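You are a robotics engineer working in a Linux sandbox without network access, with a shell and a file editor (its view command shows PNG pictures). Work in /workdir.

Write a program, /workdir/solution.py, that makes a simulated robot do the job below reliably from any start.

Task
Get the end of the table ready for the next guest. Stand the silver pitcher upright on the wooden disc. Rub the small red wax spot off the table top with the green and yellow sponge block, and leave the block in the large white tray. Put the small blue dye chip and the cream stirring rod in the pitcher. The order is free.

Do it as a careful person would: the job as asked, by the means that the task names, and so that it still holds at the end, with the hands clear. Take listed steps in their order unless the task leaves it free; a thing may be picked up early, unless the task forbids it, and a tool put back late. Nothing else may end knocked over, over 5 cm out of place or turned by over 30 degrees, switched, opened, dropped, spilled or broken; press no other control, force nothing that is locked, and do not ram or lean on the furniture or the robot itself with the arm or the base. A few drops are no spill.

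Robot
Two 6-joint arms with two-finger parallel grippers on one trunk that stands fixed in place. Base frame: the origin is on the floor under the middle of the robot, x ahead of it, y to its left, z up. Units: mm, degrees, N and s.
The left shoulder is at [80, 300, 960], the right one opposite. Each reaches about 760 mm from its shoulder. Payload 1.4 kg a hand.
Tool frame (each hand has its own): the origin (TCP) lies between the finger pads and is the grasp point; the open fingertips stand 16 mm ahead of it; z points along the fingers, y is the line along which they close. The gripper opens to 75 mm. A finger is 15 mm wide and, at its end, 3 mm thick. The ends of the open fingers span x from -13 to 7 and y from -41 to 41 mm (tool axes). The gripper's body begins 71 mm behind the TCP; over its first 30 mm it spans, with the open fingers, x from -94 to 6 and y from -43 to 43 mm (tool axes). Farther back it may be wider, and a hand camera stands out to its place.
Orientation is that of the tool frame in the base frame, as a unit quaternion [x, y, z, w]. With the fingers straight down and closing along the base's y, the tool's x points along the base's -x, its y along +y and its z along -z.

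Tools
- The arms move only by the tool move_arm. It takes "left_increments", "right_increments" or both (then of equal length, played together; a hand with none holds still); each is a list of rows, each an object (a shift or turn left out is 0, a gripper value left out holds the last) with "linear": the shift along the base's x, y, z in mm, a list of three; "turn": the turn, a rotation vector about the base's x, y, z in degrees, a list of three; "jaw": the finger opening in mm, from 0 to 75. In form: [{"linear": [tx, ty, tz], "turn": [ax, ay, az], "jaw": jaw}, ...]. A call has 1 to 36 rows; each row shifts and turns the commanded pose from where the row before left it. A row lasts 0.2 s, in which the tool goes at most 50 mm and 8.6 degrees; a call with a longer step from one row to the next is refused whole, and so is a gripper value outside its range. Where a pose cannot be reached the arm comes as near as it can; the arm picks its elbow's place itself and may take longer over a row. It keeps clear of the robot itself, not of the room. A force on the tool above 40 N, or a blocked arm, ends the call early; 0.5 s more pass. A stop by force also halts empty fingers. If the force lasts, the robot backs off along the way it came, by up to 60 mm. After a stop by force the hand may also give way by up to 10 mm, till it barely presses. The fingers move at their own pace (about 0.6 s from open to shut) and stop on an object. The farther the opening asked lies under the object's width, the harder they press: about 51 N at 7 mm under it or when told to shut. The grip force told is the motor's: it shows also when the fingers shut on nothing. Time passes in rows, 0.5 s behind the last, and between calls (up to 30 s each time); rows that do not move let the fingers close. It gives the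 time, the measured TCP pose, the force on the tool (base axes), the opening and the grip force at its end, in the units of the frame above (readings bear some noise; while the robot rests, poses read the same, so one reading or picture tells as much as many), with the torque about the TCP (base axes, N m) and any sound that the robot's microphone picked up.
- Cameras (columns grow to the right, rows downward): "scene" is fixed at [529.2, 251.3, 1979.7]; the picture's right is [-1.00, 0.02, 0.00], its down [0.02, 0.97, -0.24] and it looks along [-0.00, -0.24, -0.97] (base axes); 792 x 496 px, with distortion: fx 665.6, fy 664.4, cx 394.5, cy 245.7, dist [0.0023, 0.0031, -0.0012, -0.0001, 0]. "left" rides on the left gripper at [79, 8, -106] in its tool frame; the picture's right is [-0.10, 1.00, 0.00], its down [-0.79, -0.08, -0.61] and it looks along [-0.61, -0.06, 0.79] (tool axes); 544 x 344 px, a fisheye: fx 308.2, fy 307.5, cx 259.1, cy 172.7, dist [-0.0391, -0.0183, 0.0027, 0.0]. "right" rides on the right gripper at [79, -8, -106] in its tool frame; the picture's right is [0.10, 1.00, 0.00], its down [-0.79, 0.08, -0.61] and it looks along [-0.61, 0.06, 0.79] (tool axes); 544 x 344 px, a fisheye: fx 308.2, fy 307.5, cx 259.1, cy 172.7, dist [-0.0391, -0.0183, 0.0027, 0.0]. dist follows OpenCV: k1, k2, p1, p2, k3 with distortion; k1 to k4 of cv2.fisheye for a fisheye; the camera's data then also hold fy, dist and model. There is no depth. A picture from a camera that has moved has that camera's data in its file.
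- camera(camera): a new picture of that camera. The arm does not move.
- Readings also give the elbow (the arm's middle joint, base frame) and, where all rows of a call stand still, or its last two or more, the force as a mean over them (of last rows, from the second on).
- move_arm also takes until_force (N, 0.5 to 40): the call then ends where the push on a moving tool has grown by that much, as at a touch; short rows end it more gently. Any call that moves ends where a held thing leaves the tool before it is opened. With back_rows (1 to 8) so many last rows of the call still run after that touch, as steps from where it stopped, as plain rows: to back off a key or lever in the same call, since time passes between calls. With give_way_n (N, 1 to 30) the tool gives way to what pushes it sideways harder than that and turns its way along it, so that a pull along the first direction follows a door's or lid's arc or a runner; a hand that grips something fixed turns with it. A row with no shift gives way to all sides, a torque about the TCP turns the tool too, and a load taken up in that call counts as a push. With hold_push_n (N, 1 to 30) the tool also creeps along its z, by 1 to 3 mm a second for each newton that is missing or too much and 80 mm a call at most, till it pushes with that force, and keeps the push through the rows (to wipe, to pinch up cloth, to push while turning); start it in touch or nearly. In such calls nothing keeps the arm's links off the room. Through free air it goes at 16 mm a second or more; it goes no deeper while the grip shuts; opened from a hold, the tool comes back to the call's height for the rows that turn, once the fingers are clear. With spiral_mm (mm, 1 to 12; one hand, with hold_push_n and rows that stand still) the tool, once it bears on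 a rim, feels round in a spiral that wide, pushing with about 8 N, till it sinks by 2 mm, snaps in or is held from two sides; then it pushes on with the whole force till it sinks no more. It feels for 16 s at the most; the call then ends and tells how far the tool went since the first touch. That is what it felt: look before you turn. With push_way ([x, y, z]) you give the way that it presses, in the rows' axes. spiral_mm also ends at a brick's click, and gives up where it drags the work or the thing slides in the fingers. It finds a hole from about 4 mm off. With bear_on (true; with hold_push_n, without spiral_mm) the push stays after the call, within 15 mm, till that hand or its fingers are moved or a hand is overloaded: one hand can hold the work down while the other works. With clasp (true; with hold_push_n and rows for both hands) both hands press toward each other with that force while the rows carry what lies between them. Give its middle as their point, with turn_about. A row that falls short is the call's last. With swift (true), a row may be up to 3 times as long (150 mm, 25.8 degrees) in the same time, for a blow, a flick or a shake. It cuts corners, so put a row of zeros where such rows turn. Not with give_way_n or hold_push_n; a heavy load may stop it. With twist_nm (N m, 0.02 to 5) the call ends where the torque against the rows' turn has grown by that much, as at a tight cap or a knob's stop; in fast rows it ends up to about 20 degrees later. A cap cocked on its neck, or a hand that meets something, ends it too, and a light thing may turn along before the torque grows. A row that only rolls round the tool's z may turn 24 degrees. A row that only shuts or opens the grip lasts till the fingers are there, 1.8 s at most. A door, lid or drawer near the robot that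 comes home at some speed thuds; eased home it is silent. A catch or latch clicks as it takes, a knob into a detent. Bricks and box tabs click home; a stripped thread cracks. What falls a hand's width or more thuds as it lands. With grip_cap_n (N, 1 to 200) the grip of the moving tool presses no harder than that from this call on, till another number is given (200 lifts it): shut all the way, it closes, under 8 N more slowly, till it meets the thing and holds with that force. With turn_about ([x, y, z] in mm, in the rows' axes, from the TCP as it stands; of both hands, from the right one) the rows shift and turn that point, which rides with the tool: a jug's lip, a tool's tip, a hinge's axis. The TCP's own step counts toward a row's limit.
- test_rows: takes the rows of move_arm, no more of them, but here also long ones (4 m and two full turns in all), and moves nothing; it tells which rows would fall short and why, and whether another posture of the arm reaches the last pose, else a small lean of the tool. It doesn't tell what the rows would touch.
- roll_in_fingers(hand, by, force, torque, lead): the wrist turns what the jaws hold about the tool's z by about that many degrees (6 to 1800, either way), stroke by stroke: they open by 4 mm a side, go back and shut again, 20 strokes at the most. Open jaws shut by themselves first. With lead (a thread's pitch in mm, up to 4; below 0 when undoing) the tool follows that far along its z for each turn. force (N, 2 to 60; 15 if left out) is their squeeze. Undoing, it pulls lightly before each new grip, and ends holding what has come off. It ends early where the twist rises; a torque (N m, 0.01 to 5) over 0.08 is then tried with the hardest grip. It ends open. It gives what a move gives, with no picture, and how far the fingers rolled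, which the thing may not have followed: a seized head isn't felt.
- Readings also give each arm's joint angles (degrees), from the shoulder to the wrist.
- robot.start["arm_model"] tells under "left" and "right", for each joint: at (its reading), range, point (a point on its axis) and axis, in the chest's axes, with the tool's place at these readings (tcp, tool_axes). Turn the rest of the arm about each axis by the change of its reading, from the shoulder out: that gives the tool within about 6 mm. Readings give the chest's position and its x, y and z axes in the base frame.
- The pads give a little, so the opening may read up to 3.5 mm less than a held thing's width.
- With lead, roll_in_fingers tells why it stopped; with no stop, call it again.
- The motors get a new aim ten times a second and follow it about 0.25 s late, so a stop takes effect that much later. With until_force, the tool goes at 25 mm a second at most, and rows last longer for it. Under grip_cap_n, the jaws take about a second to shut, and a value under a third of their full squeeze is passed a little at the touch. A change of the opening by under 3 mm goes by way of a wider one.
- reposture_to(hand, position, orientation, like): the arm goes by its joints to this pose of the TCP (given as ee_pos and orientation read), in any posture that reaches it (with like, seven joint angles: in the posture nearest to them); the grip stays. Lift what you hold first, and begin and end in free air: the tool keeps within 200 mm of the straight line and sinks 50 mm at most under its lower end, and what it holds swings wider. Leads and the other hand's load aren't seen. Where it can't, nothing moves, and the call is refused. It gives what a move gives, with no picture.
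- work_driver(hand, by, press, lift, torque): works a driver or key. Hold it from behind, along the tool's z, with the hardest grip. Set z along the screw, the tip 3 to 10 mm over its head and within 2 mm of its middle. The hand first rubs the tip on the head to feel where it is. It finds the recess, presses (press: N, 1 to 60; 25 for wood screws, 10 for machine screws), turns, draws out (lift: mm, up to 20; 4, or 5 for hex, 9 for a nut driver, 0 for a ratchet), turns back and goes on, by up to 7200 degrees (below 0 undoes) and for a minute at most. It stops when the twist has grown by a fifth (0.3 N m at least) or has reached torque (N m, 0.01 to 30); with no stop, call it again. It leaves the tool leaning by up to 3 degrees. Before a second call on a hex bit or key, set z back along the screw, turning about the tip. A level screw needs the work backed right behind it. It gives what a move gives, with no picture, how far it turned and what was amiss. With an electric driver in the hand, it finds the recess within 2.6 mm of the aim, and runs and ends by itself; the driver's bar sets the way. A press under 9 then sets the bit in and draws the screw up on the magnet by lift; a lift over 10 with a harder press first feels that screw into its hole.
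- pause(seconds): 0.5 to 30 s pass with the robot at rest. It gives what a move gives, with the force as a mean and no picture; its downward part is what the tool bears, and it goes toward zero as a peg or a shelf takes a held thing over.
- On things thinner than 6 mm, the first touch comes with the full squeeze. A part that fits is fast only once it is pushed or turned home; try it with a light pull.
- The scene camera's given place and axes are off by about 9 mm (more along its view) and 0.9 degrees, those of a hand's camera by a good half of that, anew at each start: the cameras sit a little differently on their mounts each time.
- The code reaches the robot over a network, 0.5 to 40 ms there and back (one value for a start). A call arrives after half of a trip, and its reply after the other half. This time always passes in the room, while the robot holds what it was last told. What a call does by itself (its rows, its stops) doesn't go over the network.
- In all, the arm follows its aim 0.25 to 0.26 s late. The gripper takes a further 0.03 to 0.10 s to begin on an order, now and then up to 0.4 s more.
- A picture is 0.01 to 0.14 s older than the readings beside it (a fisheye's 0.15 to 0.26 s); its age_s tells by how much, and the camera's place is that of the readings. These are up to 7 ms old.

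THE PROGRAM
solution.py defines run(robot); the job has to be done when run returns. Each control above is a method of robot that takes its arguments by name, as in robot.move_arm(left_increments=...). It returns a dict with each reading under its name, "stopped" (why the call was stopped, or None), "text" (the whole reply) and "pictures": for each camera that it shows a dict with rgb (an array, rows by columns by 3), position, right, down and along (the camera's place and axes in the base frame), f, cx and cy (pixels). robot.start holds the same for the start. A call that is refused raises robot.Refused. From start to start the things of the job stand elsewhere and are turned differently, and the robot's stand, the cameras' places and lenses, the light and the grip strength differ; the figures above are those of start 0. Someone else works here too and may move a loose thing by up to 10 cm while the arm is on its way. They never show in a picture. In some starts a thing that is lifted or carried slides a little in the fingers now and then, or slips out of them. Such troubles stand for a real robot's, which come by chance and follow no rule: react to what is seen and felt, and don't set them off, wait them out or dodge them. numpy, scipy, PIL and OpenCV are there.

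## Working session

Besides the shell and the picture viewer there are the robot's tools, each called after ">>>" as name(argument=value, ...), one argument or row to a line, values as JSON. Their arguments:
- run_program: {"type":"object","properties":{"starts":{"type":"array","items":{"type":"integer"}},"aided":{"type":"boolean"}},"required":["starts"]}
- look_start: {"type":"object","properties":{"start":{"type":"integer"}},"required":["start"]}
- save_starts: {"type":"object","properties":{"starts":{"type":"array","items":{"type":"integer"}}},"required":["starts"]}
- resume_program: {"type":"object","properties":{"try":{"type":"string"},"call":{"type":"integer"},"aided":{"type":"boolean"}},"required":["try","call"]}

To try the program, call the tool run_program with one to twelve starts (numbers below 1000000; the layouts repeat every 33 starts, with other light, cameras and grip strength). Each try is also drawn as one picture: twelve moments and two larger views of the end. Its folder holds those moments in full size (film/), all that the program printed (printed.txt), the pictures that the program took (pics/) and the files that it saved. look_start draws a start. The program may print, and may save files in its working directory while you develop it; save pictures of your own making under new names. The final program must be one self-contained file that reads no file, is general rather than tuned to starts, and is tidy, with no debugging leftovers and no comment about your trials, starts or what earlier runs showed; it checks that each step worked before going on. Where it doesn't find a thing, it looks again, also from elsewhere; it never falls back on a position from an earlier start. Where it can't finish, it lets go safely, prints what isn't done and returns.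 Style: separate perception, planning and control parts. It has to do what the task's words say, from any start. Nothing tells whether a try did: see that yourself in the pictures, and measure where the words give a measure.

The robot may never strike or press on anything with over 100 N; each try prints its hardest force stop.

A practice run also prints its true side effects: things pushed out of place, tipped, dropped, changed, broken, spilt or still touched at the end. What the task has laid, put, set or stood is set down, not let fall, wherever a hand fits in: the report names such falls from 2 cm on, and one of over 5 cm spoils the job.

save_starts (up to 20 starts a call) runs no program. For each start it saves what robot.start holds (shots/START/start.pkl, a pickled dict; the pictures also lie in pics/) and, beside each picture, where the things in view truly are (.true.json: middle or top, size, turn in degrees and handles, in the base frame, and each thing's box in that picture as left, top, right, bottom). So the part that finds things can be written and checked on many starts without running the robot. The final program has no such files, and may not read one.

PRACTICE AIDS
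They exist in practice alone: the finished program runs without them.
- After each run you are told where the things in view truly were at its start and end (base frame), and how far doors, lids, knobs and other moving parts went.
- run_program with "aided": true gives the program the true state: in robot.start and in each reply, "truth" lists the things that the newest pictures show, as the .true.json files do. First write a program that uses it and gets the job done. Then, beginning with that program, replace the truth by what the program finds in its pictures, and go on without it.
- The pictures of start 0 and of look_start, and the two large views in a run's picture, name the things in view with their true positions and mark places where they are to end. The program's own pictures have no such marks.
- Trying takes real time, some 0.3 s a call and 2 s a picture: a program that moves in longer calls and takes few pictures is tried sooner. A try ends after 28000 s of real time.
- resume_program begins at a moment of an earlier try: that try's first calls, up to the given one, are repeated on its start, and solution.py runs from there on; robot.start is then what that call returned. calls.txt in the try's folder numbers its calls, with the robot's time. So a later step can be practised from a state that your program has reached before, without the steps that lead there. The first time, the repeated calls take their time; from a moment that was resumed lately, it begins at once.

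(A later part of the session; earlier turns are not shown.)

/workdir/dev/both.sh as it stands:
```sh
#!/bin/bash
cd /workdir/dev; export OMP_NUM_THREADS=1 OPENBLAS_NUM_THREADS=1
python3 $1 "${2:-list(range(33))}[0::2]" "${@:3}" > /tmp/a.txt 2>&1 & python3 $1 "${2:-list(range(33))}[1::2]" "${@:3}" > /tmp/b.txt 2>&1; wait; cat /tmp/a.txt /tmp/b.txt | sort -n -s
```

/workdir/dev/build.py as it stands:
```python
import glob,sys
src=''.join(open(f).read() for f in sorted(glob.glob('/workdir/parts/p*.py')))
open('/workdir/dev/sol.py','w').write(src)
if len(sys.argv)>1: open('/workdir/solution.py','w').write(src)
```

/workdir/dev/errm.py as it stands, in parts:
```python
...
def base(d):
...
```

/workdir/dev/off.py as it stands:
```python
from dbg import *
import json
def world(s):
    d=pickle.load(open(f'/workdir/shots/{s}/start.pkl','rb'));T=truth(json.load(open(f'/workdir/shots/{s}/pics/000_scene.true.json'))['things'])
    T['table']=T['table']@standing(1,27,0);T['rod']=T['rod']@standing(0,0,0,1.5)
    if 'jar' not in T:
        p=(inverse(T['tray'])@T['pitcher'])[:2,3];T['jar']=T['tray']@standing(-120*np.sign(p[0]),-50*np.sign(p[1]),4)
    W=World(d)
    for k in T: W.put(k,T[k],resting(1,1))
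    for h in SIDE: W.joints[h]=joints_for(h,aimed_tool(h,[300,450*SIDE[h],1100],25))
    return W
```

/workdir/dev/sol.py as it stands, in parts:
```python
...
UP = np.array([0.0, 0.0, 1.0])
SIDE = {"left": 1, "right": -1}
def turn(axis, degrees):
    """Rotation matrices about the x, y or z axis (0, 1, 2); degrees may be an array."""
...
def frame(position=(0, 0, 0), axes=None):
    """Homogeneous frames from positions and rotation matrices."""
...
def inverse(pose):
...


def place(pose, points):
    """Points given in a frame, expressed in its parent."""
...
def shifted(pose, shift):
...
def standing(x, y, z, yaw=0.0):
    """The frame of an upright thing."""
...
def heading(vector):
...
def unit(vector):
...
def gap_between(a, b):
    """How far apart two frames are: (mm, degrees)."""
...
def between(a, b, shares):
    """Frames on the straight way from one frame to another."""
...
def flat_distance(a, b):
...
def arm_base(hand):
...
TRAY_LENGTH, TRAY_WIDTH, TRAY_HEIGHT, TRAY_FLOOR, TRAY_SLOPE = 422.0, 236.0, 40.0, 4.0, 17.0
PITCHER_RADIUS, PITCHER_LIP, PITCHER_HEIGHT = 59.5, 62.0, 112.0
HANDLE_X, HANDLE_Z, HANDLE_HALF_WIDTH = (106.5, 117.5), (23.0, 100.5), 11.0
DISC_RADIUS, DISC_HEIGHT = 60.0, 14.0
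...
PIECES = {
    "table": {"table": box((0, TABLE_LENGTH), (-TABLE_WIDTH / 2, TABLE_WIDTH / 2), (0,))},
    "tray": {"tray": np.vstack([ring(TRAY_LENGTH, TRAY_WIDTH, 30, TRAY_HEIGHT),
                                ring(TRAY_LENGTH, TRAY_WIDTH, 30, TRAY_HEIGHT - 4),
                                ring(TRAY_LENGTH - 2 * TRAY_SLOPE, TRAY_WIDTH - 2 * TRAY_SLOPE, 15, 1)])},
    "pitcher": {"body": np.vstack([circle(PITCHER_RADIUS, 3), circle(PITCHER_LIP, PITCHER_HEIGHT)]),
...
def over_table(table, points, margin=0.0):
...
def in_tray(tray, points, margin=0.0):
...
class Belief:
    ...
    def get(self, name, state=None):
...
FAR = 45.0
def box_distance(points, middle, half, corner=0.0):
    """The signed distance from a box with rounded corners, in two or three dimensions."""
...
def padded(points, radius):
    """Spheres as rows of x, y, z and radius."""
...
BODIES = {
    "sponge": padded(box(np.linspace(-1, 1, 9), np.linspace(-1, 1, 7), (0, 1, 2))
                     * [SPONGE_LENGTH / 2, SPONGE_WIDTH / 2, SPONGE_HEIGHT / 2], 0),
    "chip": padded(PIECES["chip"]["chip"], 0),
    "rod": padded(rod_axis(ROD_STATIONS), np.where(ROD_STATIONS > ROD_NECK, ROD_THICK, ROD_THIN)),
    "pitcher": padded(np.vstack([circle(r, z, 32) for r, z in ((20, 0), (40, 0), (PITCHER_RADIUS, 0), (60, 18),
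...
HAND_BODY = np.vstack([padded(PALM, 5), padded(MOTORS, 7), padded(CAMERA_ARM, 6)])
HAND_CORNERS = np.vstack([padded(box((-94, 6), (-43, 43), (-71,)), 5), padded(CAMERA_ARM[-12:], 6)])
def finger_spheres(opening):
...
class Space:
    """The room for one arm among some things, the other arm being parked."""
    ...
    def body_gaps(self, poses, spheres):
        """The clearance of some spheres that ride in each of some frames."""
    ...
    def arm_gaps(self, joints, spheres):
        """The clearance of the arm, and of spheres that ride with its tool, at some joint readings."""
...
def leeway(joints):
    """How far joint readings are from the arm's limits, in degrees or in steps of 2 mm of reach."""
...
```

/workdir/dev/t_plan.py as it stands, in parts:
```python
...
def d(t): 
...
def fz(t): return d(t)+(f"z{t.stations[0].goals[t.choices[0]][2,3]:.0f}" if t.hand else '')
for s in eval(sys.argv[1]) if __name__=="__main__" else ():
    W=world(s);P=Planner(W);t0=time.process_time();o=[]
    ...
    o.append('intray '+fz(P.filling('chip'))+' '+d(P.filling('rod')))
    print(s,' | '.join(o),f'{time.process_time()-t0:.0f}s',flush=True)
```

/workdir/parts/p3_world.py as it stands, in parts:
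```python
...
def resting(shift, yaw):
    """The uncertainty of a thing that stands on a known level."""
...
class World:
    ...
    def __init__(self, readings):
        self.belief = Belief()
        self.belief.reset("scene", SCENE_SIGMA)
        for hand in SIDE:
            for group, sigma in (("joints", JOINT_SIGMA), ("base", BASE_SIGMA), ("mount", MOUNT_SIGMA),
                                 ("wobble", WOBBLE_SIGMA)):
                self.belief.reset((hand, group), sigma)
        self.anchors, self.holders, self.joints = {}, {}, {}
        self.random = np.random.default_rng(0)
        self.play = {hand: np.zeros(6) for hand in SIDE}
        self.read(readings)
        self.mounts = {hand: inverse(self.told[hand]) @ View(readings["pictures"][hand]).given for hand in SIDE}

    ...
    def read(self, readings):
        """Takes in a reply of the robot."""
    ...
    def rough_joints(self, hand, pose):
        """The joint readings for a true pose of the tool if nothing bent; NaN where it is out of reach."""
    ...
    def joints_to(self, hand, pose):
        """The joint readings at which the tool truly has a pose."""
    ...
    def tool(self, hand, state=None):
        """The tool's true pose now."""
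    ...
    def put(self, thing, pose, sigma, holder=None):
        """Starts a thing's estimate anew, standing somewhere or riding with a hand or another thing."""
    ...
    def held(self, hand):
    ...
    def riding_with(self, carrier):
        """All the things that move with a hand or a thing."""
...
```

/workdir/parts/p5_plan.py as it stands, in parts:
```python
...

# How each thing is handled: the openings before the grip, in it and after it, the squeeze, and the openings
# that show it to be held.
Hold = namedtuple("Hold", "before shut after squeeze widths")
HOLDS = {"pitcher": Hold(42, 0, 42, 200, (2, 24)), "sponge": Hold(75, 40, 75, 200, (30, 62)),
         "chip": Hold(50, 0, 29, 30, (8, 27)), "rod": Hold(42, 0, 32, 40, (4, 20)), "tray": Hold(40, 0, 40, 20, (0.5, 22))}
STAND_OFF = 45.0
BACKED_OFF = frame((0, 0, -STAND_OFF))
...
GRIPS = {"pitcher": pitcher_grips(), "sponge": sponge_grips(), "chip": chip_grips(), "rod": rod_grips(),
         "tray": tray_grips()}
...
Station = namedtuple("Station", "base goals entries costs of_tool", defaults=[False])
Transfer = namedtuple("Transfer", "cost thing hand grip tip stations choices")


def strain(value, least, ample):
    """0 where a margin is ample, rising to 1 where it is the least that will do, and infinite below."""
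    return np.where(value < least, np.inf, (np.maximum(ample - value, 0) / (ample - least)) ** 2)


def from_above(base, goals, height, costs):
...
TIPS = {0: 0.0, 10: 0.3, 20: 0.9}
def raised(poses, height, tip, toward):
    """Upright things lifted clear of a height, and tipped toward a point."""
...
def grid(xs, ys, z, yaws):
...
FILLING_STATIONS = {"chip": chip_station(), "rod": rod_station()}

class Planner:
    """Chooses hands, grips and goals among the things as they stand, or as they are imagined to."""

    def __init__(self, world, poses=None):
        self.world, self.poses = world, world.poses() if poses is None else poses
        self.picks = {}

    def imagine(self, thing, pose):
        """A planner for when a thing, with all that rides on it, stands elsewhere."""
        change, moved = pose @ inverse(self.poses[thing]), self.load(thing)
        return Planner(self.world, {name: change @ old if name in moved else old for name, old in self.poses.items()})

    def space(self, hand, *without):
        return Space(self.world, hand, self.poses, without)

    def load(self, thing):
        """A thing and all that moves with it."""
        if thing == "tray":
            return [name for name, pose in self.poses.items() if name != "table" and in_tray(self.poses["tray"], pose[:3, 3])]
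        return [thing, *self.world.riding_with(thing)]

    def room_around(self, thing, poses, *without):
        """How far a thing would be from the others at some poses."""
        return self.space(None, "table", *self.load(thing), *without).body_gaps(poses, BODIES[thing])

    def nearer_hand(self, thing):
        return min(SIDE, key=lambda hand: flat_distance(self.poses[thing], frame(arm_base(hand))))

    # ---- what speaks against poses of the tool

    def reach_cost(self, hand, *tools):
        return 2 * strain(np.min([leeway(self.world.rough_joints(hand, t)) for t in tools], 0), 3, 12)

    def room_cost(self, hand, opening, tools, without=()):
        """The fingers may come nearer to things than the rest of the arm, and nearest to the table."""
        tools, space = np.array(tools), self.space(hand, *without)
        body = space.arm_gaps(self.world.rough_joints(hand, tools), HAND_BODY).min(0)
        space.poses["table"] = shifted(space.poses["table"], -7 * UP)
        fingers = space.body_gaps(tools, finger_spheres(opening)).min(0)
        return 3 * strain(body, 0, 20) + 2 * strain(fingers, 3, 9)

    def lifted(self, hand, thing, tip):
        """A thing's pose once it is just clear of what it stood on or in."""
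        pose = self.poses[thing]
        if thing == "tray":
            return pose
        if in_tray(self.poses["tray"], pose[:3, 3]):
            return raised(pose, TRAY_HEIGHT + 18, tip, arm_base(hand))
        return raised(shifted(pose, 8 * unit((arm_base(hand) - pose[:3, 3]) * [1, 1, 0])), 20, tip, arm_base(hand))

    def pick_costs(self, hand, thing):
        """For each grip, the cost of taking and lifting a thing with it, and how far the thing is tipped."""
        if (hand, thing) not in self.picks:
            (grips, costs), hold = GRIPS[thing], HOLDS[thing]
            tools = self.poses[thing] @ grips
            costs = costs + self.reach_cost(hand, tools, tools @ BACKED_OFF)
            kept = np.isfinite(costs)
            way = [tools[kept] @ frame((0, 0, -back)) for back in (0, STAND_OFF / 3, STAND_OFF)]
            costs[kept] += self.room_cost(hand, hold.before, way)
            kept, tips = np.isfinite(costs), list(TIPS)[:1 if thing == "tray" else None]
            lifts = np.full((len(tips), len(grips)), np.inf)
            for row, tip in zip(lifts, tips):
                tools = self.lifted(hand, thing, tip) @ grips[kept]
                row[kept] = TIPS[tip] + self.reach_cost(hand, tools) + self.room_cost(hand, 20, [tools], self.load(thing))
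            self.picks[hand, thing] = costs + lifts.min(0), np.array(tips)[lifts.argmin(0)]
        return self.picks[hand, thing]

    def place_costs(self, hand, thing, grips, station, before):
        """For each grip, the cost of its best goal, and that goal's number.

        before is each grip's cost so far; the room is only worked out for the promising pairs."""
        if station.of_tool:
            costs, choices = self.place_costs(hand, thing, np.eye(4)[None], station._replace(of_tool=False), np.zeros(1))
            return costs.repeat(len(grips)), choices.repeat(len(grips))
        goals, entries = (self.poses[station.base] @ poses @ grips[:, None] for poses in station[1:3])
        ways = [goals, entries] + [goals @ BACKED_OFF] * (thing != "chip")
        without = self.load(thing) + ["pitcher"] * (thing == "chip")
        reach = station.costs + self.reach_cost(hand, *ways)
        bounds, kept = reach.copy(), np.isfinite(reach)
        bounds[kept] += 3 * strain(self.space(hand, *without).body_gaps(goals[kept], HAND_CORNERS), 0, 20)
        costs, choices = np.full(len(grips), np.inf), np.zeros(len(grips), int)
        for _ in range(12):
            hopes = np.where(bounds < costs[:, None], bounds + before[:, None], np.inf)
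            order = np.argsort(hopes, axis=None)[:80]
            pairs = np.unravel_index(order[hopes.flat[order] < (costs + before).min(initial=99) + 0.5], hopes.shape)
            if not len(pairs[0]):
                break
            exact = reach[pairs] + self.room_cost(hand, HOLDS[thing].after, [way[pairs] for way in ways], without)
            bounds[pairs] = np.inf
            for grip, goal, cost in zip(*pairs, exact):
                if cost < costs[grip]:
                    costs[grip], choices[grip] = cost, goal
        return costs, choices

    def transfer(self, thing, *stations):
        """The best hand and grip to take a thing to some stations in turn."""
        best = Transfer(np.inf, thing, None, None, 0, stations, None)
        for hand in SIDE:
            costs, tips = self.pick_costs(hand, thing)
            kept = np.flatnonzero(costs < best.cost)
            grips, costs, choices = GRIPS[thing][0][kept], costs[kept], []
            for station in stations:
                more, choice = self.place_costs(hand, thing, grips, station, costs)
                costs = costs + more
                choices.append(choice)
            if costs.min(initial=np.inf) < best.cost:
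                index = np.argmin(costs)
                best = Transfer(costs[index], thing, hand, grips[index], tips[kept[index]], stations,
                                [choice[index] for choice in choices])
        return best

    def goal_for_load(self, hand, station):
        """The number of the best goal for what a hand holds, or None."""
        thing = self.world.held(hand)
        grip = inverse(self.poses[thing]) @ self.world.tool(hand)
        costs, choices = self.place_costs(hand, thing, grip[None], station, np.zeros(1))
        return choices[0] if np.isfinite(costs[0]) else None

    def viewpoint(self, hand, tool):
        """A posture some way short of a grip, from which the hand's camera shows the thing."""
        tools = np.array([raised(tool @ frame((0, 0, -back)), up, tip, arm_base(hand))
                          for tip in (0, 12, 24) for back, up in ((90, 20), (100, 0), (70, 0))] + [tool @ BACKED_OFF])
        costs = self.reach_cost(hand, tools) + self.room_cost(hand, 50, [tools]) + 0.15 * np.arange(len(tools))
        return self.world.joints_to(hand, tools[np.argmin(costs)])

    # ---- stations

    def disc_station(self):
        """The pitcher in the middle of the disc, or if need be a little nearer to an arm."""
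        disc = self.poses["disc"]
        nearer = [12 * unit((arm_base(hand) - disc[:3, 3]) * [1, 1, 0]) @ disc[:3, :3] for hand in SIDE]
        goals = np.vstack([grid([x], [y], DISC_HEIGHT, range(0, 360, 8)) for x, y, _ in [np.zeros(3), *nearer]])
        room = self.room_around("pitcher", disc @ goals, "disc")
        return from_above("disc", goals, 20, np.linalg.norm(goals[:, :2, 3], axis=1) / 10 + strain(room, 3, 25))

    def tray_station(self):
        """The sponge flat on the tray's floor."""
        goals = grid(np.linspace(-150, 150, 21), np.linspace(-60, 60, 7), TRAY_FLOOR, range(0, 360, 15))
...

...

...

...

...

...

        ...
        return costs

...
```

```bash
cd /workdir; cp -r parts parts_v1; python3 - <<'E'
p='parts/p5_plan.py';s=open(p).read()
a=s.index("class Planner:")
head=s[:a]
head=head.replace('''HOLDS = {"pitcher": Hold(42, 0, 42, 200, (2, 24)), "sponge": Hold(75, 40, 75, 200, (30, 62)),
         "chip": Hold(50, 0, 29, 30, (8, 27)), "rod": Hold(42, 0, 32, 40, (4, 20)), "tray": Hold(40, 0, 40, 20, (0.5, 22))}''',
'''HOLDS = {"pitcher": Hold(46, 46, 200, (2, 26)), "sponge": Hold(75, 75, 12, (8, 62)), "chip": Hold(50, 29, 30, (8, 27)),
         "rod": Hold(42, 32, 40, (4, 20)), "tray": Hold(40, 40, 20, (0.5, 22))}''')
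head=head.replace('''# How each thing is handled: the openings before the grip, in it and after it, the squeeze, and the openings
# that show it to be held.
Hold = namedtuple("Hold", "before shut after squeeze widths")''','''# How each thing is handled: the openings before and after the grip, the squeeze, and the range of openings
# that show it to be held.
Hold = namedtuple("Hold", "before after squeeze widths")''')
head=head.replace('''Transfer = namedtuple("Transfer", "cost thing hand grip tip stations choices")
''','''
# A step of the job: a hand takes a thing with a grip, tips it so far as it lifts it, and brings it to the chosen
# goal of each station in turn.
Transfer = namedtuple("Transfer", "cost thing hand grip tip stations choices")
NO_TRANSFER = Transfer(np.inf, None, None, None, 0, (), ())
''')
body='''class Planner:
    """Chooses hands, grips and goals among the things as they stand, or as they are imagined to."""

    def __init__(self, world, failures=(), poses=None):
        self.world, self.failures = world, failures
        self.poses = world.poses() if poses is None else poses
        self.picks = {}

    def imagine(self, thing, pose):
        """A planner for when a thing, with all that rides on it, stands elsewhere."""
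        change, moved = pose @ inverse(self.poses[thing]), self.load(thing)
        return type(self)(self.world, self.failures,
                          {name: change @ old if name in moved else old for name, old in self.poses.items()})

    def after(self, transfer):
        """A planner for when a transfer has been made."""
        station = transfer.stations[-1]
        return self.imagine(transfer.thing, self.poses[station.base] @ station.goals[transfer.choices[-1]])

    def space(self, hand, *without):
        return Space(self.world, hand, self.poses, without)

    def knows(self, *things):
        return all(thing in self.poses for thing in things)

    def is_in_tray(self, thing):
        return self.knows(thing, "tray") and in_tray(self.poses["tray"], self.poses[thing][:3, 3], TRAY_SLOPE)

    def load(self, thing):
        """A thing and all that moves with it."""
        if thing == "tray":
            return [name for name in self.poses if name != "table" and self.is_in_tray(name)]
        return [thing, *self.world.riding_with(thing)]

    def room_around(self, thing, poses, *without):
        """How far a thing would be from the others at some poses."""
        return self.space(None, "table", *self.load(thing), *without).body_gaps(poses, BODIES[thing])

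    def nearer_hand(self, thing):
        return min(SIDE, key=lambda hand: flat_distance(self.poses[thing], frame(arm_base(hand))))

    # ---- what speaks against poses of the tool

    def reach_cost(self, hand, *tools):
        return 2 * strain(np.min([leeway(self.world.rough_joints(hand, t)) for t in tools], 0), 3, 12)

    def room_cost(self, hand, opening, tools, without=()):
        """The fingers may come nearer to things than the rest of the arm, and nearest to the table."""
        tools, space = np.array(tools), self.space(hand, *without)
        body = space.arm_gaps(self.world.rough_joints(hand, tools), HAND_BODY).min(0)
        space.poses["table"] = shifted(space.poses["table"], -7 * UP)
        fingers = space.body_gaps(tools, finger_spheres(opening)).min(0)
        return 3 * strain(body, 0, 20) + 2 * strain(fingers, 3, 9)

    def with_rough_room(self, costs, hand, tools, without):
        """Some costs, each with a quickly found lower bound of its room cost added."""
        costs, kept = costs.copy(), np.isfinite(costs)
        costs[kept] += 3 * strain(self.space(hand, *without).body_gaps(tools[kept], HAND_CORNERS), 0, 20)
        return costs

    def lifted(self, hand, thing, tip):
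        """A thing's pose once it is just clear of what it stood on or in; the tray is only slid."""
        pose = self.poses[thing]
        if thing == "tray":
            return pose
        if self.is_in_tray(thing):
            return raised(pose, TRAY_HEIGHT + 18, tip, arm_base(hand))
        return raised(shifted(pose, 8 * unit((arm_base(hand) - pose[:3, 3]) * [1, 1, 0])), 20, tip, arm_base(hand))

    def pick_costs(self, hand, thing):
        """For each grip, the cost of taking and lifting a thing with it, and how far the thing is tipped."""
        if (hand, thing) not in self.picks:
            (grips, costs), hold = GRIPS[thing], HOLDS[thing]
            tools = self.poses[thing] @ grips
            costs = costs + self.reach_cost(hand, tools, tools @ BACKED_OFF)
            for failure in self.failures:
                if (failure.hand, failure.thing) == (hand, thing):
                    costs += 0.7 * (np.max(gap_between(grips, failure.grip), 0) < 12)
            kept = np.isfinite(costs)
            way = [tools[kept] @ frame((0, 0, -back)) for back in (0, STAND_OFF / 3, STAND_OFF)]
            costs[kept] += self.room_cost(hand, hold.before, way)
            kept, tips = np.isfinite(costs), list(TIPS)[:1 if thing == "tray" else None]
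            lifts = np.full((len(tips), len(grips)), np.inf)
            for row, tip in zip(lifts, tips):
                tools = self.lifted(hand, thing, tip) @ grips[kept]
                row[kept] = TIPS[tip] + self.reach_cost(hand, tools) + self.room_cost(hand, 20, [tools], self.load(thing))
            self.picks[hand, thing] = costs + lifts.min(0), np.array(tips)[lifts.argmin(0)]
        return self.picks[hand, thing]

    def pick_cost(self, thing):
        return min(self.pick_costs(hand, thing)[0].min() for hand in SIDE)

    def place_bounds(self, hand, thing, grips, station):
        """For each grip and goal: the tool's poses, their cost for reach alone, and a lower bound of all their cost."""
        goals, entries = (self.poses[station.base] @ poses @ grips[:, None] for poses in station[1:3])
        ways = [goals, entries] + [goals @ BACKED_OFF] * (not station.of_tool)
        reach = station.costs + self.reach_cost(hand, *ways)
        return ways, reach, self.with_rough_room(reach, hand, goals, self.ignored(thing, station))

    def ignored(self, thing, station):
        """What is no obstacle at a station; one of the tool already keeps clear of its base."""
        return self.load(thing) + [station.base] * station.of_tool

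    def place_costs(self, hand, thing, grips, station, before, slack=0.3):
        """For each grip, the cost of its best goal, and that goal's number.

        before is each grip's cost so far; grips that cannot come within slack of the best are passed over."""
        if station.of_tool and len(grips) > 1:
            costs, choices = self.place_costs(hand, thing, grips[:1], station, np.zeros(1))
            return costs.repeat(len(grips)), choices.repeat(len(grips))
        ways, reach, bounds = self.place_bounds(hand, thing, np.eye(4)[None] if station.of_tool else grips, station)
        costs, choices = np.full(len(grips), np.inf), np.zeros(len(grips), int)
        for _ in range(15):
            hopes = np.where(bounds < costs[:, None], bounds + before[:, None], np.inf)
            order = np.argsort(hopes, axis=None)[:80]
            pairs = np.unravel_index(order[hopes.flat[order] < (costs + before).min(initial=99) + slack], hopes.shape)
            if not len(pairs[0]):
                break
            exact = reach[pairs] + self.room_cost(hand, HOLDS[thing].after, [way[pairs] for way in ways],
                                                  self.ignored(thing, station))
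            bounds[pairs] = np.inf
            for grip, goal, cost in zip(*pairs, exact):
                if cost < costs[grip]:
                    costs[grip], choices[grip] = cost, goal
        return costs, choices

    def transfer(self, thing, *stations):
        """The best hand and grip to take a thing to some stations in turn."""
        best = NO_TRANSFER
        for hand in SIDE:
            costs, tips = self.pick_costs(hand, thing)
            kept = np.flatnonzero(costs < best.cost)
            if not len(kept):
                continue
            grips, costs, choices = GRIPS[thing][0][kept], costs[kept], []
            for number, station in reversed(list(enumerate(stations))):
                more, choice = self.place_costs(hand, thing, grips, station, costs, 0.3 + 3 * number)
                costs = costs + more
                choices.insert(0, choice)
            if costs.min() < best.cost:
                index = np.argmin(costs)
                best = Transfer(costs[index], thing, hand, grips[index], tips[kept[index]], stations,
                                [choice[index] for choice in choices])
        return best

    def goal_for_load(self, hand, station):
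        """The number of the best goal for what a hand holds, or None."""
        thing = self.world.held(hand)
        grip = inverse(self.poses[thing]) @ self.world.tool(hand)
        costs, choices = self.place_costs(hand, thing, grip[None], station, np.zeros(1))
        return choices[0] if np.isfinite(costs[0]) else None

    def viewpoint(self, hand, tool):
        """A posture some way short of a grip, from which the hand's camera shows the thing."""
        tools = np.array([raised(tool @ frame((0, 0, -back)), up, tip, arm_base(hand))
                          for tip in (0, 12, 24) for back, up in ((90, 20), (100, 0), (70, 0))] + [tool @ BACKED_OFF])
        costs = self.reach_cost(hand, tools) + self.room_cost(hand, 50, [tools]) + 0.15 * np.arange(len(tools))
        return self.world.joints_to(hand, tools[np.argmin(costs)])

    # ---- stations

    def disc_station(self):
        """The pitcher in the middle of the disc, or if need be a little nearer to an arm."""
        disc = self.poses["disc"]
        nearer = [10 * unit((arm_base(hand) - disc[:3, 3]) * [1, 1, 0]) @ disc[:3, :3] for hand in SIDE]
        goals = np.vstack([grid([x], [y], DISC_HEIGHT, range(0, 360, 8)) for x, y, _ in [np.zeros(3), *nearer]])
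        room = self.room_around("pitcher", disc @ goals, "disc")
        return from_above("disc", goals, 20, np.linalg.norm(goals[:, :2, 3], axis=1) / 10 + strain(room, 3, 25))

    def tray_station(self):
        """The sponge flat on the tray's floor."""
        goals = grid(np.linspace(-150, 150, 21), np.linspace(-60, 60, 7), TRAY_FLOOR, range(0, 360, 15))
        corners = np.abs(place(goals, PIECES["sponge"]["foam"])[..., :2]).max(1)
        to_wall = (np.array([TRAY_LENGTH, TRAY_WIDTH]) / 2 - TRAY_SLOPE - corners).min(1)
        goals, to_wall = goals[to_wall > 4], to_wall[to_wall > 4]
        room = self.room_around("sponge", self.poses["tray"] @ goals, "tray")
        costs = 1.5 * strain(to_wall, 4, 25) + 2 * strain(room, 12, FAR)
        goals, costs = goals[np.isfinite(costs)], costs[np.isfinite(costs)]
        toward = place(inverse(self.poses["tray"]), arm_base(self.nearer_hand("tray"))[None])[0]
        return Station("tray", np.vstack([goals] * len(TIPS)),
                       np.vstack([raised(goals, TRAY_HEIGHT + 10, tip, toward) for tip in TIPS]),
                       np.concatenate([costs + cost for cost in TIPS.values()]))

    def wax_station(self):
        """The sponge on the wax, with room to rub."""
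        x, y, _ = self.world.wax.mean(0)
        goals = grid([x], [y], 0, range(0, 360, 10))
        return from_above("table", goals, 30, 2 * strain(self.room_around("sponge", self.poses["table"] @ goals), 12, FAR))

    def table_station(self, thing):
        """Free places on the table, off the way that the tray has to go back."""
        goals = grid(np.arange(70, 321, 25), np.arange(-225, 226, 25), 0, range(0, 360, 30))
        poses = self.poses["table"] @ goals
        borne = over_table(self.poses["table"], place(poses, BODIES[thing][::5, :3]), 8).all(1) | (thing == "pitcher")
        costs = np.where(borne & over_table(self.poses["table"], poses[:, :3, 3], 65), 0.0, np.inf)
        for planner in self.with_tray_at_home():
            kept = np.isfinite(costs)
            costs[kept] += strain(planner.room_around(thing, poses[kept]), 12, FAR)
        return from_above("table", goals, 20, costs)

    def with_tray_at_home(self):
        """This planner, and if the tray has been drawn from its place, one for when it is back."""
        home = self.world.tray_home
        return [self] + ([] if home is None else [self.imagine("tray", self.poses["table"] @ home)])

    def aside_station(self, thing):
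        """Free places out of the tray's way toward the robot, from which a thing is easily taken on."""
        station = self.table_station(thing)
        poses = self.poses["table"] @ station.goals
        costs = station.costs + self.regrip_costs(thing, poses, self.onward_costs(thing)).clip(0, 4) / 2
        if self.knows("tray") and self.world.tray_home is None:
            tray = self.poses["tray"]
            drawn = shifted(tray, 150 * unit((arm_base(self.nearer_hand("tray")) - tray[:3, 3]) * [1, 1, 0]))
            local = place(inverse(drawn), poses[:, :3, 3])[:, :2]
            outside = box_distance(local, 0, (TRAY_LENGTH / 2, TRAY_WIDTH / 2))
            costs += 1.5 * strain(outside, -TRAY_WIDTH, 130) * (self.is_in_tray("pitcher") or thing == "sponge")
        return station._replace(costs=costs)

    def onward_costs(self, thing):
        """For each hand and grip, roughly how hard it is to bring a thing to where it has to end."""
        grips, costs = GRIPS[thing]
        if thing == "pitcher" and self.knows("disc") or thing == "sponge" and self.knows("tray"):
            station = self.disc_station() if thing == "pitcher" else self.tray_station()
            return {hand: costs + self.place_bounds(hand, thing, grips, station)[2].min(1, initial=np.inf) for hand in SIDE}
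        return {hand: np.where(costs < 0.1, costs, np.inf) for hand in SIDE}

    def regrip_costs(self, thing, poses, onward):
        """For each of some poses of a thing, roughly how hard it is to take it on from there."""
        costs = np.full(len(poses), np.inf)
        for hand, later in onward.items():
            kept = np.isfinite(later)
            tools = poses[:, None] @ GRIPS[thing][0][kept]
            reach = later[kept] + self.reach_cost(hand, tools, tools @ BACKED_OFF, shifted(tools, 30 * UP))
            costs = np.minimum(costs, self.with_rough_room(reach, hand, tools, self.load(thing)).min(1, initial=np.inf))
        return costs

    def filling(self, thing):
        return self.transfer(thing, FILLING_STATIONS[thing])

    def staging_station(self, fillings):
        """Places where the pitcher can be filled, and from which it best goes on to the disc."""
        table, spots = self.poses["table"], grid(np.arange(75, 330, 25), np.arange(-200, 201, 25), 0, [0])
        far = {hand: (np.maximum(flat_distance(table @ spots, frame(arm_base(hand))) - 430, 0) / 70) ** 2 for hand in SIDE}
        rough = 0.2 * sum(far.values())
        for planner in self.with_tray_at_home():
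            space = planner.space(None, "table", *self.load("pitcher"))
            rough += strain(space.body_gaps(table @ spots, padded([(0, 0, 15)], PITCHER_RADIUS)), 16, FAR)
        for thing in fillings:
            rough += np.min([self.pick_costs(hand, thing)[0].min().clip(0, 9) + far[hand] for hand in SIDE], 0)
            rough += 3 * strain(flat_distance(table @ spots, self.poses[thing]), 0, 220)
        onward = self.onward_costs("pitcher")
        goals, costs = [np.zeros((0, 4, 4))], [[]]
        while np.isfinite(rough.min()) and len(goals) < 7 and sum(np.min(c, initial=9) < 1.5 for c in costs) < 3:
            spot = spots[np.argmin(rough)]
            rough[flat_distance(spots, spot) < 45] = np.inf
            goals.append(spot @ standing(0, 0, 0, np.arange(0, 360, 10)))
            costs.append(self.staging_costs(table @ goals[-1], fillings, onward))
        return from_above("table", np.vstack(goals), 20, np.concatenate(costs))

    def to_disc_costs(self, poses, onward):
        """Roughly how hard it is to get the pitcher to the disc from some poses; at worst it is turned once more."""
        easiest = min(later.min() for later in onward.values())
        return np.minimum(self.regrip_costs("pitcher", poses, onward), min(easiest, 9) + 2 * EXTRA_STEP)

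    def staging_costs(self, poses, fillings, onward):
        """What speaks against each way of turning the pitcher at one place."""
        costs = self.to_disc_costs(poses, onward)
        for planner in self.with_tray_at_home():
            costs += strain(planner.room_around("pitcher", poses), 10, FAR)
        for thing in fillings:
            costs += 2 * strain(flat_distance(poses @ frame((HANDLE_X[1], 0, 0)), self.poses[thing]), 0, 150)
        if np.isfinite(costs.min()):
            there = self.imagine("pitcher", poses[np.argmin(costs)])
            costs += sum(min(there.filling(thing).cost, 12) for thing in fillings)
        return costs

    def slide_cost(self, goal):
        """What speaks against sliding the tray straight to a pose: things in its way, or too little table under it."""
        there = self.imagine("tray", goal)
        if not over_table(self.poses["table"], np.array([there.poses[t][:3, 3] for t in self.load("tray")]), 30).all():
            return np.inf
        least = min(8, self.room_around("tray", self.poses["tray"]) - 1)
        return strain(self.room_around("tray", between(self.poses["tray"], goal, np.linspace(0.2, 1, 5))), least, 30).max()

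    def pull_station(self, left_over):
        """The tray drawn toward the robot; left_over tells what is still to overcome from there."""
        tray = self.poses["tray"]
        toward = heading(arm_base(self.nearer_hand("tray")) - tray[:3, 3])
        goals, costs = [], []
        for angle, length in itertools.product(toward + np.arange(-40, 41, 20), range(40, 201, 20)):
            goals.append(shifted(tray, length * turn(2, angle)[:, 0]))
            cost = self.slide_cost(goals[-1]) + length / 150
            hopeful = cost < min(costs, default=np.inf)
            costs.append(cost + left_over(self.imagine("tray", goals[-1])) if hopeful else np.inf)
        return from_above("table", inverse(self.poses["table"]) @ np.array(goals), 0, np.array(costs))

    def home_station(self):
        """The tray back where it stood, or as near to that as it can go."""
        home = self.poses["table"] @ self.world.tray_home
        shorts = np.array([0, 10, 20])
        goals = frame(home[:3, 3] + shorts[:, None] * unit((self.poses["tray"] - home)[:3, 3]), home[:3, :3])
        costs = shorts / 15 + [self.slide_cost(goal) / 2 for goal in goals]
        return from_above("table", inverse(self.poses["table"]) @ goals, 0, costs)


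# ======================================================================================
# Planning: the order of the steps
# ======================================================================================

ON_DISC, AT_HOME = 22.0, 25.0
MOST_FAILURES = 6


def cheapest(*transfers):
    return min(transfers, key=lambda transfer: transfer.cost)


class Strategy(Planner):
    """Chooses the next step from how things stand, so that the job goes on from whatever has happened."""

    def is_in_pitcher(self, thing):
        return self.world.holders.get(thing) == "pitcher"

    def pitcher_is_on_disc(self):
        return self.knows("pitcher", "disc") and flat_distance(self.poses["pitcher"], self.poses["disc"]) < ON_DISC

    def sponge_is_in_tray(self):
        return self.is_in_tray("sponge") and \\
            in_tray(self.poses["tray"], place(self.poses["sponge"], PIECES["sponge"]["foam"]), TRAY_SLOPE / 2).all()

    def tray_is_away(self):
        home = self.world.tray_home
        if home is None:
            return False
        shift, angle = gap_between(self.poses["tray"], self.poses["table"] @ home)
        return shift > AT_HOME or 12 < angle < 168

    def undone(self):
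        done = {"the wax spot is not rubbed off": self.world.wax is not None and not len(self.world.wax),
                "the sponge is not in the tray": self.sponge_is_in_tray(),
                "the chip is not in the pitcher": self.is_in_pitcher("chip"),
                "the rod is not in the pitcher": self.is_in_pitcher("rod"),
                "the pitcher is not on the disc": self.pitcher_is_on_disc(),
                "the tray is not back in its place": not self.tray_is_away()}
        return [text for text, is_done in done.items() if not is_done]

    def may_take(self, thing):
        return self.knows(thing) and sum(failure.thing == thing for failure in self.failures) < MOST_FAILURES

    def wiping(self):
        """The wax's station, for as long as there is wax."""
        return [self.wax_station()] if self.world.wax is not None and len(self.world.wax) else []

    def next_step(self):
        """The first kind of step that is easy; failing that, the first that is not too hard, or that can be made."""
        kinds = [self.sponge_to_tray, self.tray_back, self.pitcher_step, self.wipe_only, self.tray_nearer,
                 self.make_room]
        steps = []
        for limit in (2.5, 4.5, np.inf):
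            for number, kind in enumerate(kinds):
                if number == len(steps):
                    steps.append(kind())
                if steps[number].cost < limit:
                    return steps[number]
        return self.tray_home_transfer() if self.tray_is_away() else NO_TRANSFER

    def sponge_to_tray(self):
        if not (self.may_take("sponge") and self.knows("tray")) or self.sponge_is_in_tray() and not self.wiping():
            return NO_TRANSFER
        return self.transfer("sponge", *self.wiping(), self.tray_station())

    def wipe_only(self):
        if not (self.may_take("sponge") and self.wiping()):
            return NO_TRANSFER
        step = self.transfer("sponge", *self.wiping(), self.aside_station("sponge"))
        return self.own_cost(step)

    def own_cost(self, transfer):
        """A transfer without the share of its cost that stands for later steps."""
        if not transfer.hand:
            return transfer
        return transfer._replace(cost=transfer.cost - transfer.stations[-1].costs[transfer.choices[-1]])

    def tray_back(self):
        needed = self.is_in_tray("pitcher") or not self.sponge_is_in_tray()
        return self.tray_home_transfer() if self.tray_is_away() and not needed else NO_TRANSFER

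    def tray_home_transfer(self):
        return self.transfer("tray", self.home_station()) if self.may_take("tray") else NO_TRANSFER

    def pitcher_step(self):
        """Fills the pitcher where it is, takes it to the disc to be filled there, or takes it to a place between."""
        if not (self.may_take("pitcher") and self.knows("disc")):
            return NO_TRANSFER
        fillings = [thing for thing in ("chip", "rod")
                    if self.may_take(thing) and not self.is_in_pitcher(thing) and np.isfinite(self.pick_cost(thing))]
        on_disc = self.pitcher_is_on_disc()
        if on_disc and not fillings:
            return NO_TRANSFER
        plans = []
        direct = NO_TRANSFER if on_disc else self.transfer("pitcher", self.disc_station())
        if direct.hand:
            there = self.after(direct)
            plans.append((direct.cost + sum(there.filling(thing).cost for thing in fillings), direct))
        if fillings:
            steps = [self.filling(thing) for thing in fillings]
            later = 0 if on_disc else min(direct.cost, self.pick_cost("pitcher") + 2 * EXTRA_STEP)
            plans.append((sum(step.cost for step in steps) + later + 0.2, steps[0]))
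        if min([total for total, _ in plans], default=np.inf) > self.pick_cost("pitcher") + EXTRA_STEP + 0.5:
            staging = self.transfer("pitcher", self.staging_station(fillings))
            plans.append((staging.cost + EXTRA_STEP, self.own_cost(staging)))
        total, step = min(plans, key=lambda plan: plan[0], default=(np.inf, NO_TRANSFER))
        return step if np.isfinite(total) else NO_TRANSFER

    def tray_nearer(self):
        """Draws the tray nearer, to get the pitcher out of it or the sponge into it."""
        if not self.may_take("tray"):
            return NO_TRANSFER
        if self.is_in_tray("pitcher"):
            def left_over(planner):
                return planner.pick_cost("pitcher")
        elif self.may_take("sponge") and not self.sponge_is_in_tray():
            def left_over(planner):
                return planner.onward_costs("sponge")[self.nearer_hand("tray")].min()
        else:
            return NO_TRANSFER
        step = self.transfer("tray", self.pull_station(lambda planner: 2 * left_over(planner)))
        if not step.hand or left_over(self.after(step)) > left_over(self) - 1:
            return NO_TRANSFER
        return step._replace(cost=max(self.own_cost(step).cost, left_over(self.after(step))))

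    def make_room(self):
        """Sets a small thing aside, or lays it down turned, if that lets the job go on."""
        best = NO_TRANSFER
        for thing in ("sponge", "chip", "rod"):
            if self.may_take(thing) and not self.is_in_pitcher(thing) and not self.is_in_tray(thing):
                step = self.own_cost(self.transfer(thing, self.aside_station(thing)))
                if step.cost < best.cost:
                    there = self.after(step)
                    then = cheapest(there.sponge_to_tray(), there.tray_back(), there.pitcher_step(), there.tray_nearer())
                    best = cheapest(best, step._replace(cost=max(step.cost, then.cost + 1)))
        return best
'''
head=head.replace('''def strain(value, least, ample):''','''EXTRA_STEP = 1.5


def strain(value, least, ample):''').replace('''NO_TRANSFER = Transfer(np.inf, None, None, None, 0, (), ())


EXTRA_STEP = 1.5
''','''NO_TRANSFER = Transfer(np.inf, None, None, None, 0, (), ())
EXTRA_STEP = 1.5
''')
open(p,'w').write(head+body)
p='parts/p3_world.py';s=open(p).read()
s=s.replace('''        self.anchors, self.holders, self.joints = {}, {}, {}
''','''        self.anchors, self.holders, self.joints = {}, {}, {}
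        self.wax = self.tray_home = None
''')
open(p,'w').write(s)
E
python3 dev/build.py; cat > dev/t_str.py <<'E'
from off import *
from t_plan import d
def sim(W,verbose=True):
    W.wax=np.array([[96.,-48,0]]);o=[];hist=[W.poses()]
    for i in range(14):
        S=Strategy(W)
        if not S.undone(): break
        t=S.next_step()
        if not t.hand: o.append('STUCK '+str(S.undone()));break
        st=t.stations[-1];g=S.poses[st.base]@st.goals[t.choices[-1]]
        o.append(f"{t.thing[:3]}>{'wax>'*(len(t.stations)>1)}{st.base[:3]} {d(t)}"+(f"z{st.goals[t.choices[0]][2,3]:.0f}" if st.of_tool else '')+(f" {flat_distance(g,S.poses['tray']):.0f}mm" if t.thing=='tray' else ''))
        if len(t.stations)>1: W.wax=W.wax[:0]
        if st.base=='pitcher': W.put(t.thing,g if t.thing=='rod' else S.poses['pitcher'],resting(1,1),'pitcher')
        else:
            if t.thing=='tray' and W.tray_home is None: W.tray_home=inverse(S.poses['table'])@S.poses['tray']
            A=S.after(t)
            for k in S.load(t.thing):
                if k not in W.holders: W.put(k,A.poses[k],resting(1,1))
        hist.append(W.poses())
    else: o.append('LOOP')
    return o,hist
if __name__=='__main__':
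  for s in eval(sys.argv[1]):
    t0=time.process_time();o,_=sim(world(s))
    print(s,' | '.join(o),f'{time.process_time()-t0:.0f}s',flush=True)
E
time bash dev/both.sh t_str.py
```

```text
Still running in the background as job /tmp/bash_jobs.1000/c29e5a138bf3 (pid 3684).
```

```bash
sleep 120; cat /tmp/a.txt /tmp/b.txt | sort -n -s
```

```text
0 pit>dis 1.4r/60 | spo>wax>tra 1.3r/38 | chi>pit 0.4l/22z61 | rod>pit 0.5l/27 14s
1 pit>tab 0.3r/48+10 | chi>pit 0.2l/12z61 | rod>pit 0.4l/24 | pit>dis 0.0l/62H | spo>wax>tra 1.1r/38 32s
2 spo>wax>tra 2.2r/30 | tra>tab 0.1r/23 200mm | pit>tab 0.0r/48 | tra>tab 0.1r/23 200mm | chi>pit 0.2l/22z61 | pit>dis 0.1l/48 | rod>pit 0.5l/12 35s
3 pit>dis 0.0l/62H | spo>wax>tra 1.1r/38 | pit>tab 0.0l/62H | chi>pit 0.1l/12z61 | pit>dis 0.0l/48 | rod>pit 0.5l/12 39s
4 spo>wax>tra 2.1r/45 | tra>tab 0.1r/23 200mm | tra>tab 0.1r/23 200mm | tra>tab 0.1r/23 200mm | tra>tab 0.1r/23 200mm | tra>tab 0.1r/23 200mm | tra>tab 0.1r/23 200mm | tra>tab 0.1r/23 200mm | tra>tab 0.1r/23 200mm | tra>tab 0.1r/23 200mm | tra>tab 0.1r/23 200mm | tra>tab 0.1r/23 200mm | tra>tab 0.1r/23 200mm | tra>tab 0.1r/23 200mm | LOOP 95s
5 pit>dis 1.8l/60+10 | spo>wax>tra 1.3r/38 | chi>pit 0.8l/12z68 | rod>pit 0.5l/24 12s
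6 pit>tab 0.0r/48 | chi>pit 1.7r/45z61 | rod>pit 2.9l/38 | pit>dis 0.4l/68H | spo>wax>tra 0.7r/30 49s
7 pit>tab 0.5r/55+10H | chi>pit 1.2l/36z68 | pit>dis 0.0l/48 | rod>pit 0.5l/27 | spo>wax>tab 0.4r/20 | STUCK ['the sponge is not in the tray'] 153s
8 pit>dis 0.0r/48H | chi>pit 0.9r/22z68 | rod>pit 0.5l/24 | spo>wax>tab 0.3r/10 | tra>tab 0.2r/23 180mm | spo>tra 0.4r/20 | tra>tab 0.1r/23 180mm 93s
9 pit>tab 0.3r/48+10 | chi>pit 0.0l/0z61 | rod>pit 0.4l/24 | pit>dis 0.0l/48 | spo>wax>tra 1.3r/38 33s
10 pit>tab 1.2r/54+10 | chi>pit 0.4l/22z61 | pit>dis 0.0l/62H | spo>wax>tra 1.3r/45 | rod>pit 0.6l/24 29s
11 pit>dis 1.0r/54+10 | spo>wax>tra 1.4r/38 | chi>pit 0.2l/22z61 | rod>pit 0.5l/27 14s
12 pit>tab 1.9r/60+10 | chi>pit 0.1l/12z61 | pit>dis 0.0l/40 | spo>wax>tra 2.1r/45 | rod>pit 0.5l/12 34s
13 pit>tab 0.0r/62H | chi>pit 1.3l/50z61 | rod>pit 2.6l/38 | pit>dis 0.0l/62H | spo>wax>tra 1.3r/38 150s
14 spo>wax>tab 0.3r/10 | tra>tab 0.1r/23 200mm | spo>tra 0.3r/10 | pit>tab 0.3r/48+10 | tra>tab 0.4r/23 200mm | chi>pit 0.7l/22z61 | rod>pit 0.5l/27 | pit>dis 0.0r/62H 35s
15 spo>wax>tab 0.3r/10 | tra>tab 0.1r/23 200mm | spo>tra 0.3r/10 | pit>tab 0.3r/48+10 | tra>tab 0.1r/23 200mm | chi>pit 0.2l/12z61 | rod>pit 0.4l/24 | pit>dis 0.0r/62H 44s
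16 spo>wax>tra 0.5r/20 | pit>tab 0.3r/48+10 | chi>pit 5.0l/50z61 | rod>pit 2.7l/38 | pit>dis 0.0r/48H 38s
17 spo>wax>tab 0.3r/10 | tra>tab 0.3r/27 160mm | spo>tra 1.4r/38 | pit>dis 0.3l/48+10 | tra>tab 0.2r/27 160mm | chi>pit 0.6l/30z61 | rod>pit 0.4l/12 26s
18 spo>wax>tra 0.8r/30 | tra>tab 0.1r/23 140mm | pit>tab 0.5r/54 | tra>tab 0.1r/23 140mm | pit>tab 0.8r/54 | chi>pit 0.7l/30z61 | rod>pit 2.6l/38 | pit>dis 0.1r/68H 32s
19 pit>tab 0.4r/48+10 | chi>tab 4.1l/45 | chi>pit 0.7l/12z68 | rod>pit 0.6l/24 | pit>dis 0.0l/62H | spo>wax>tra 1.3r/38 115s
20 spo>wax>tra 1.4r/30 | pit>tab 1.9r/60+10 | chi>pit 0.7r/41z61 | rod>pit 2.7l/38 | pit>dis 0.2r/68H 23s
22 pit>tab 0.0r/48 | chi>pit 0.7l/30z61 | rod>pit 0.5l/27 | pit>dis 0.0l/62H | spo>wax>tra 1.0r/38 30s
24 spo>wax>tra 0.5r/20 | pit>tab 0.4r/48+10 | chi>pit 0.6r/36z61 | rod>pit 2.8l/38 | pit>dis 0.1r/62H 23s
26 pit>dis 1.2r/54+10 | spo>wax>tra 1.3r/45 | pit>tab 0.0l/62H | chi>pit 0.2r/22z61 | pit>dis 0.0l/62H | rod>pit 0.7l/24 37s
28 spo>wax>tra 1.4r/30 | tra>tab 0.1r/23 180mm | pit>tab 0.0r/48 | tra>tab 0.2r/23 180mm | chi>pit 0.2l/22z61 | rod>pit 0.4l/24 | pit>dis 0.0r/62H 33s
30 pit>tab 0.0r/48 | chi>pit 1.0l/41z61 | rod>pit 2.7l/38 | pit>dis 0.5l/68H | spo>wax>tra 0.7r/30 66s
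```

```bash
sleep 60; cat /tmp/a.txt /tmp/b.txt | sort -n -s | tail -13; pgrep -fa t_str
```

```text
14 spo>wax>tab 0.3r/10 | tra>tab 0.1r/23 200mm | spo>tra 0.3r/10 | pit>tab 0.3r/48+10 | tra>tab 0.4r/23 200mm | chi>pit 0.7l/22z61 | rod>pit 0.5l/27 | pit>dis 0.0r/62H 35s
15 spo>wax>tab 0.3r/10 | tra>tab 0.1r/23 200mm | spo>tra 0.3r/10 | pit>tab 0.3r/48+10 | tra>tab 0.1r/23 200mm | chi>pit 0.2l/12z61 | rod>pit 0.4l/24 | pit>dis 0.0r/62H 44s
16 spo>wax>tra 0.5r/20 | pit>tab 0.3r/48+10 | chi>pit 5.0l/50z61 | rod>pit 2.7l/38 | pit>dis 0.0r/48H 38s
17 spo>wax>tab 0.3r/10 | tra>tab 0.3r/27 160mm | spo>tra 1.4r/38 | pit>dis 0.3l/48+10 | tra>tab 0.2r/27 160mm | chi>pit 0.6l/30z61 | rod>pit 0.4l/12 26s
18 spo>wax>tra 0.8r/30 | tra>tab 0.1r/23 140mm | pit>tab 0.5r/54 | tra>tab 0.1r/23 140mm | pit>tab 0.8r/54 | chi>pit 0.7l/30z61 | rod>pit 2.6l/38 | pit>dis 0.1r/68H 32s
19 pit>tab 0.4r/48+10 | chi>tab 4.1l/45 | chi>pit 0.7l/12z68 | rod>pit 0.6l/24 | pit>dis 0.0l/62H | spo>wax>tra 1.3r/38 115s
20 spo>wax>tra 1.4r/30 | pit>tab 1.9r/60+10 | chi>pit 0.7r/41z61 | rod>pit 2.7l/38 | pit>dis 0.2r/68H 23s
22 pit>tab 0.0r/48 | chi>pit 0.7l/30z61 | rod>pit 0.5l/27 | pit>dis 0.0l/62H | spo>wax>tra 1.0r/38 30s
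24 spo>wax>tra 0.5r/20 | pit>tab 0.4r/48+10 | chi>pit 0.6r/36z61 | rod>pit 2.8l/38 | pit>dis 0.1r/62H 23s
26 pit>dis 1.2r/54+10 | spo>wax>tra 1.3r/45 | pit>tab 0.0l/62H | chi>pit 0.2r/22z61 | pit>dis 0.0l/62H | rod>pit 0.7l/24 37s
28 spo>wax>tra 1.4r/30 | tra>tab 0.1r/23 180mm | pit>tab 0.0r/48 | tra>tab 0.2r/23 180mm | chi>pit 0.2l/22z61 | rod>pit 0.4l/24 | pit>dis 0.0r/62H 33s
30 pit>tab 0.0r/48 | chi>pit 1.0l/41z61 | rod>pit 2.7l/38 | pit>dis 0.5l/68H | spo>wax>tra 0.7r/30 66s
32 pit>tab 2.4r/60+10 | pit>dis 0.0l/40 | chi>pit 0.1l/0z61 | rod>pit 0.4l/12 | spo>wax>tab 0.3r/10 | spo>tra 2.0r/45 38s
3690 bash dev/both.sh t_str.py
```

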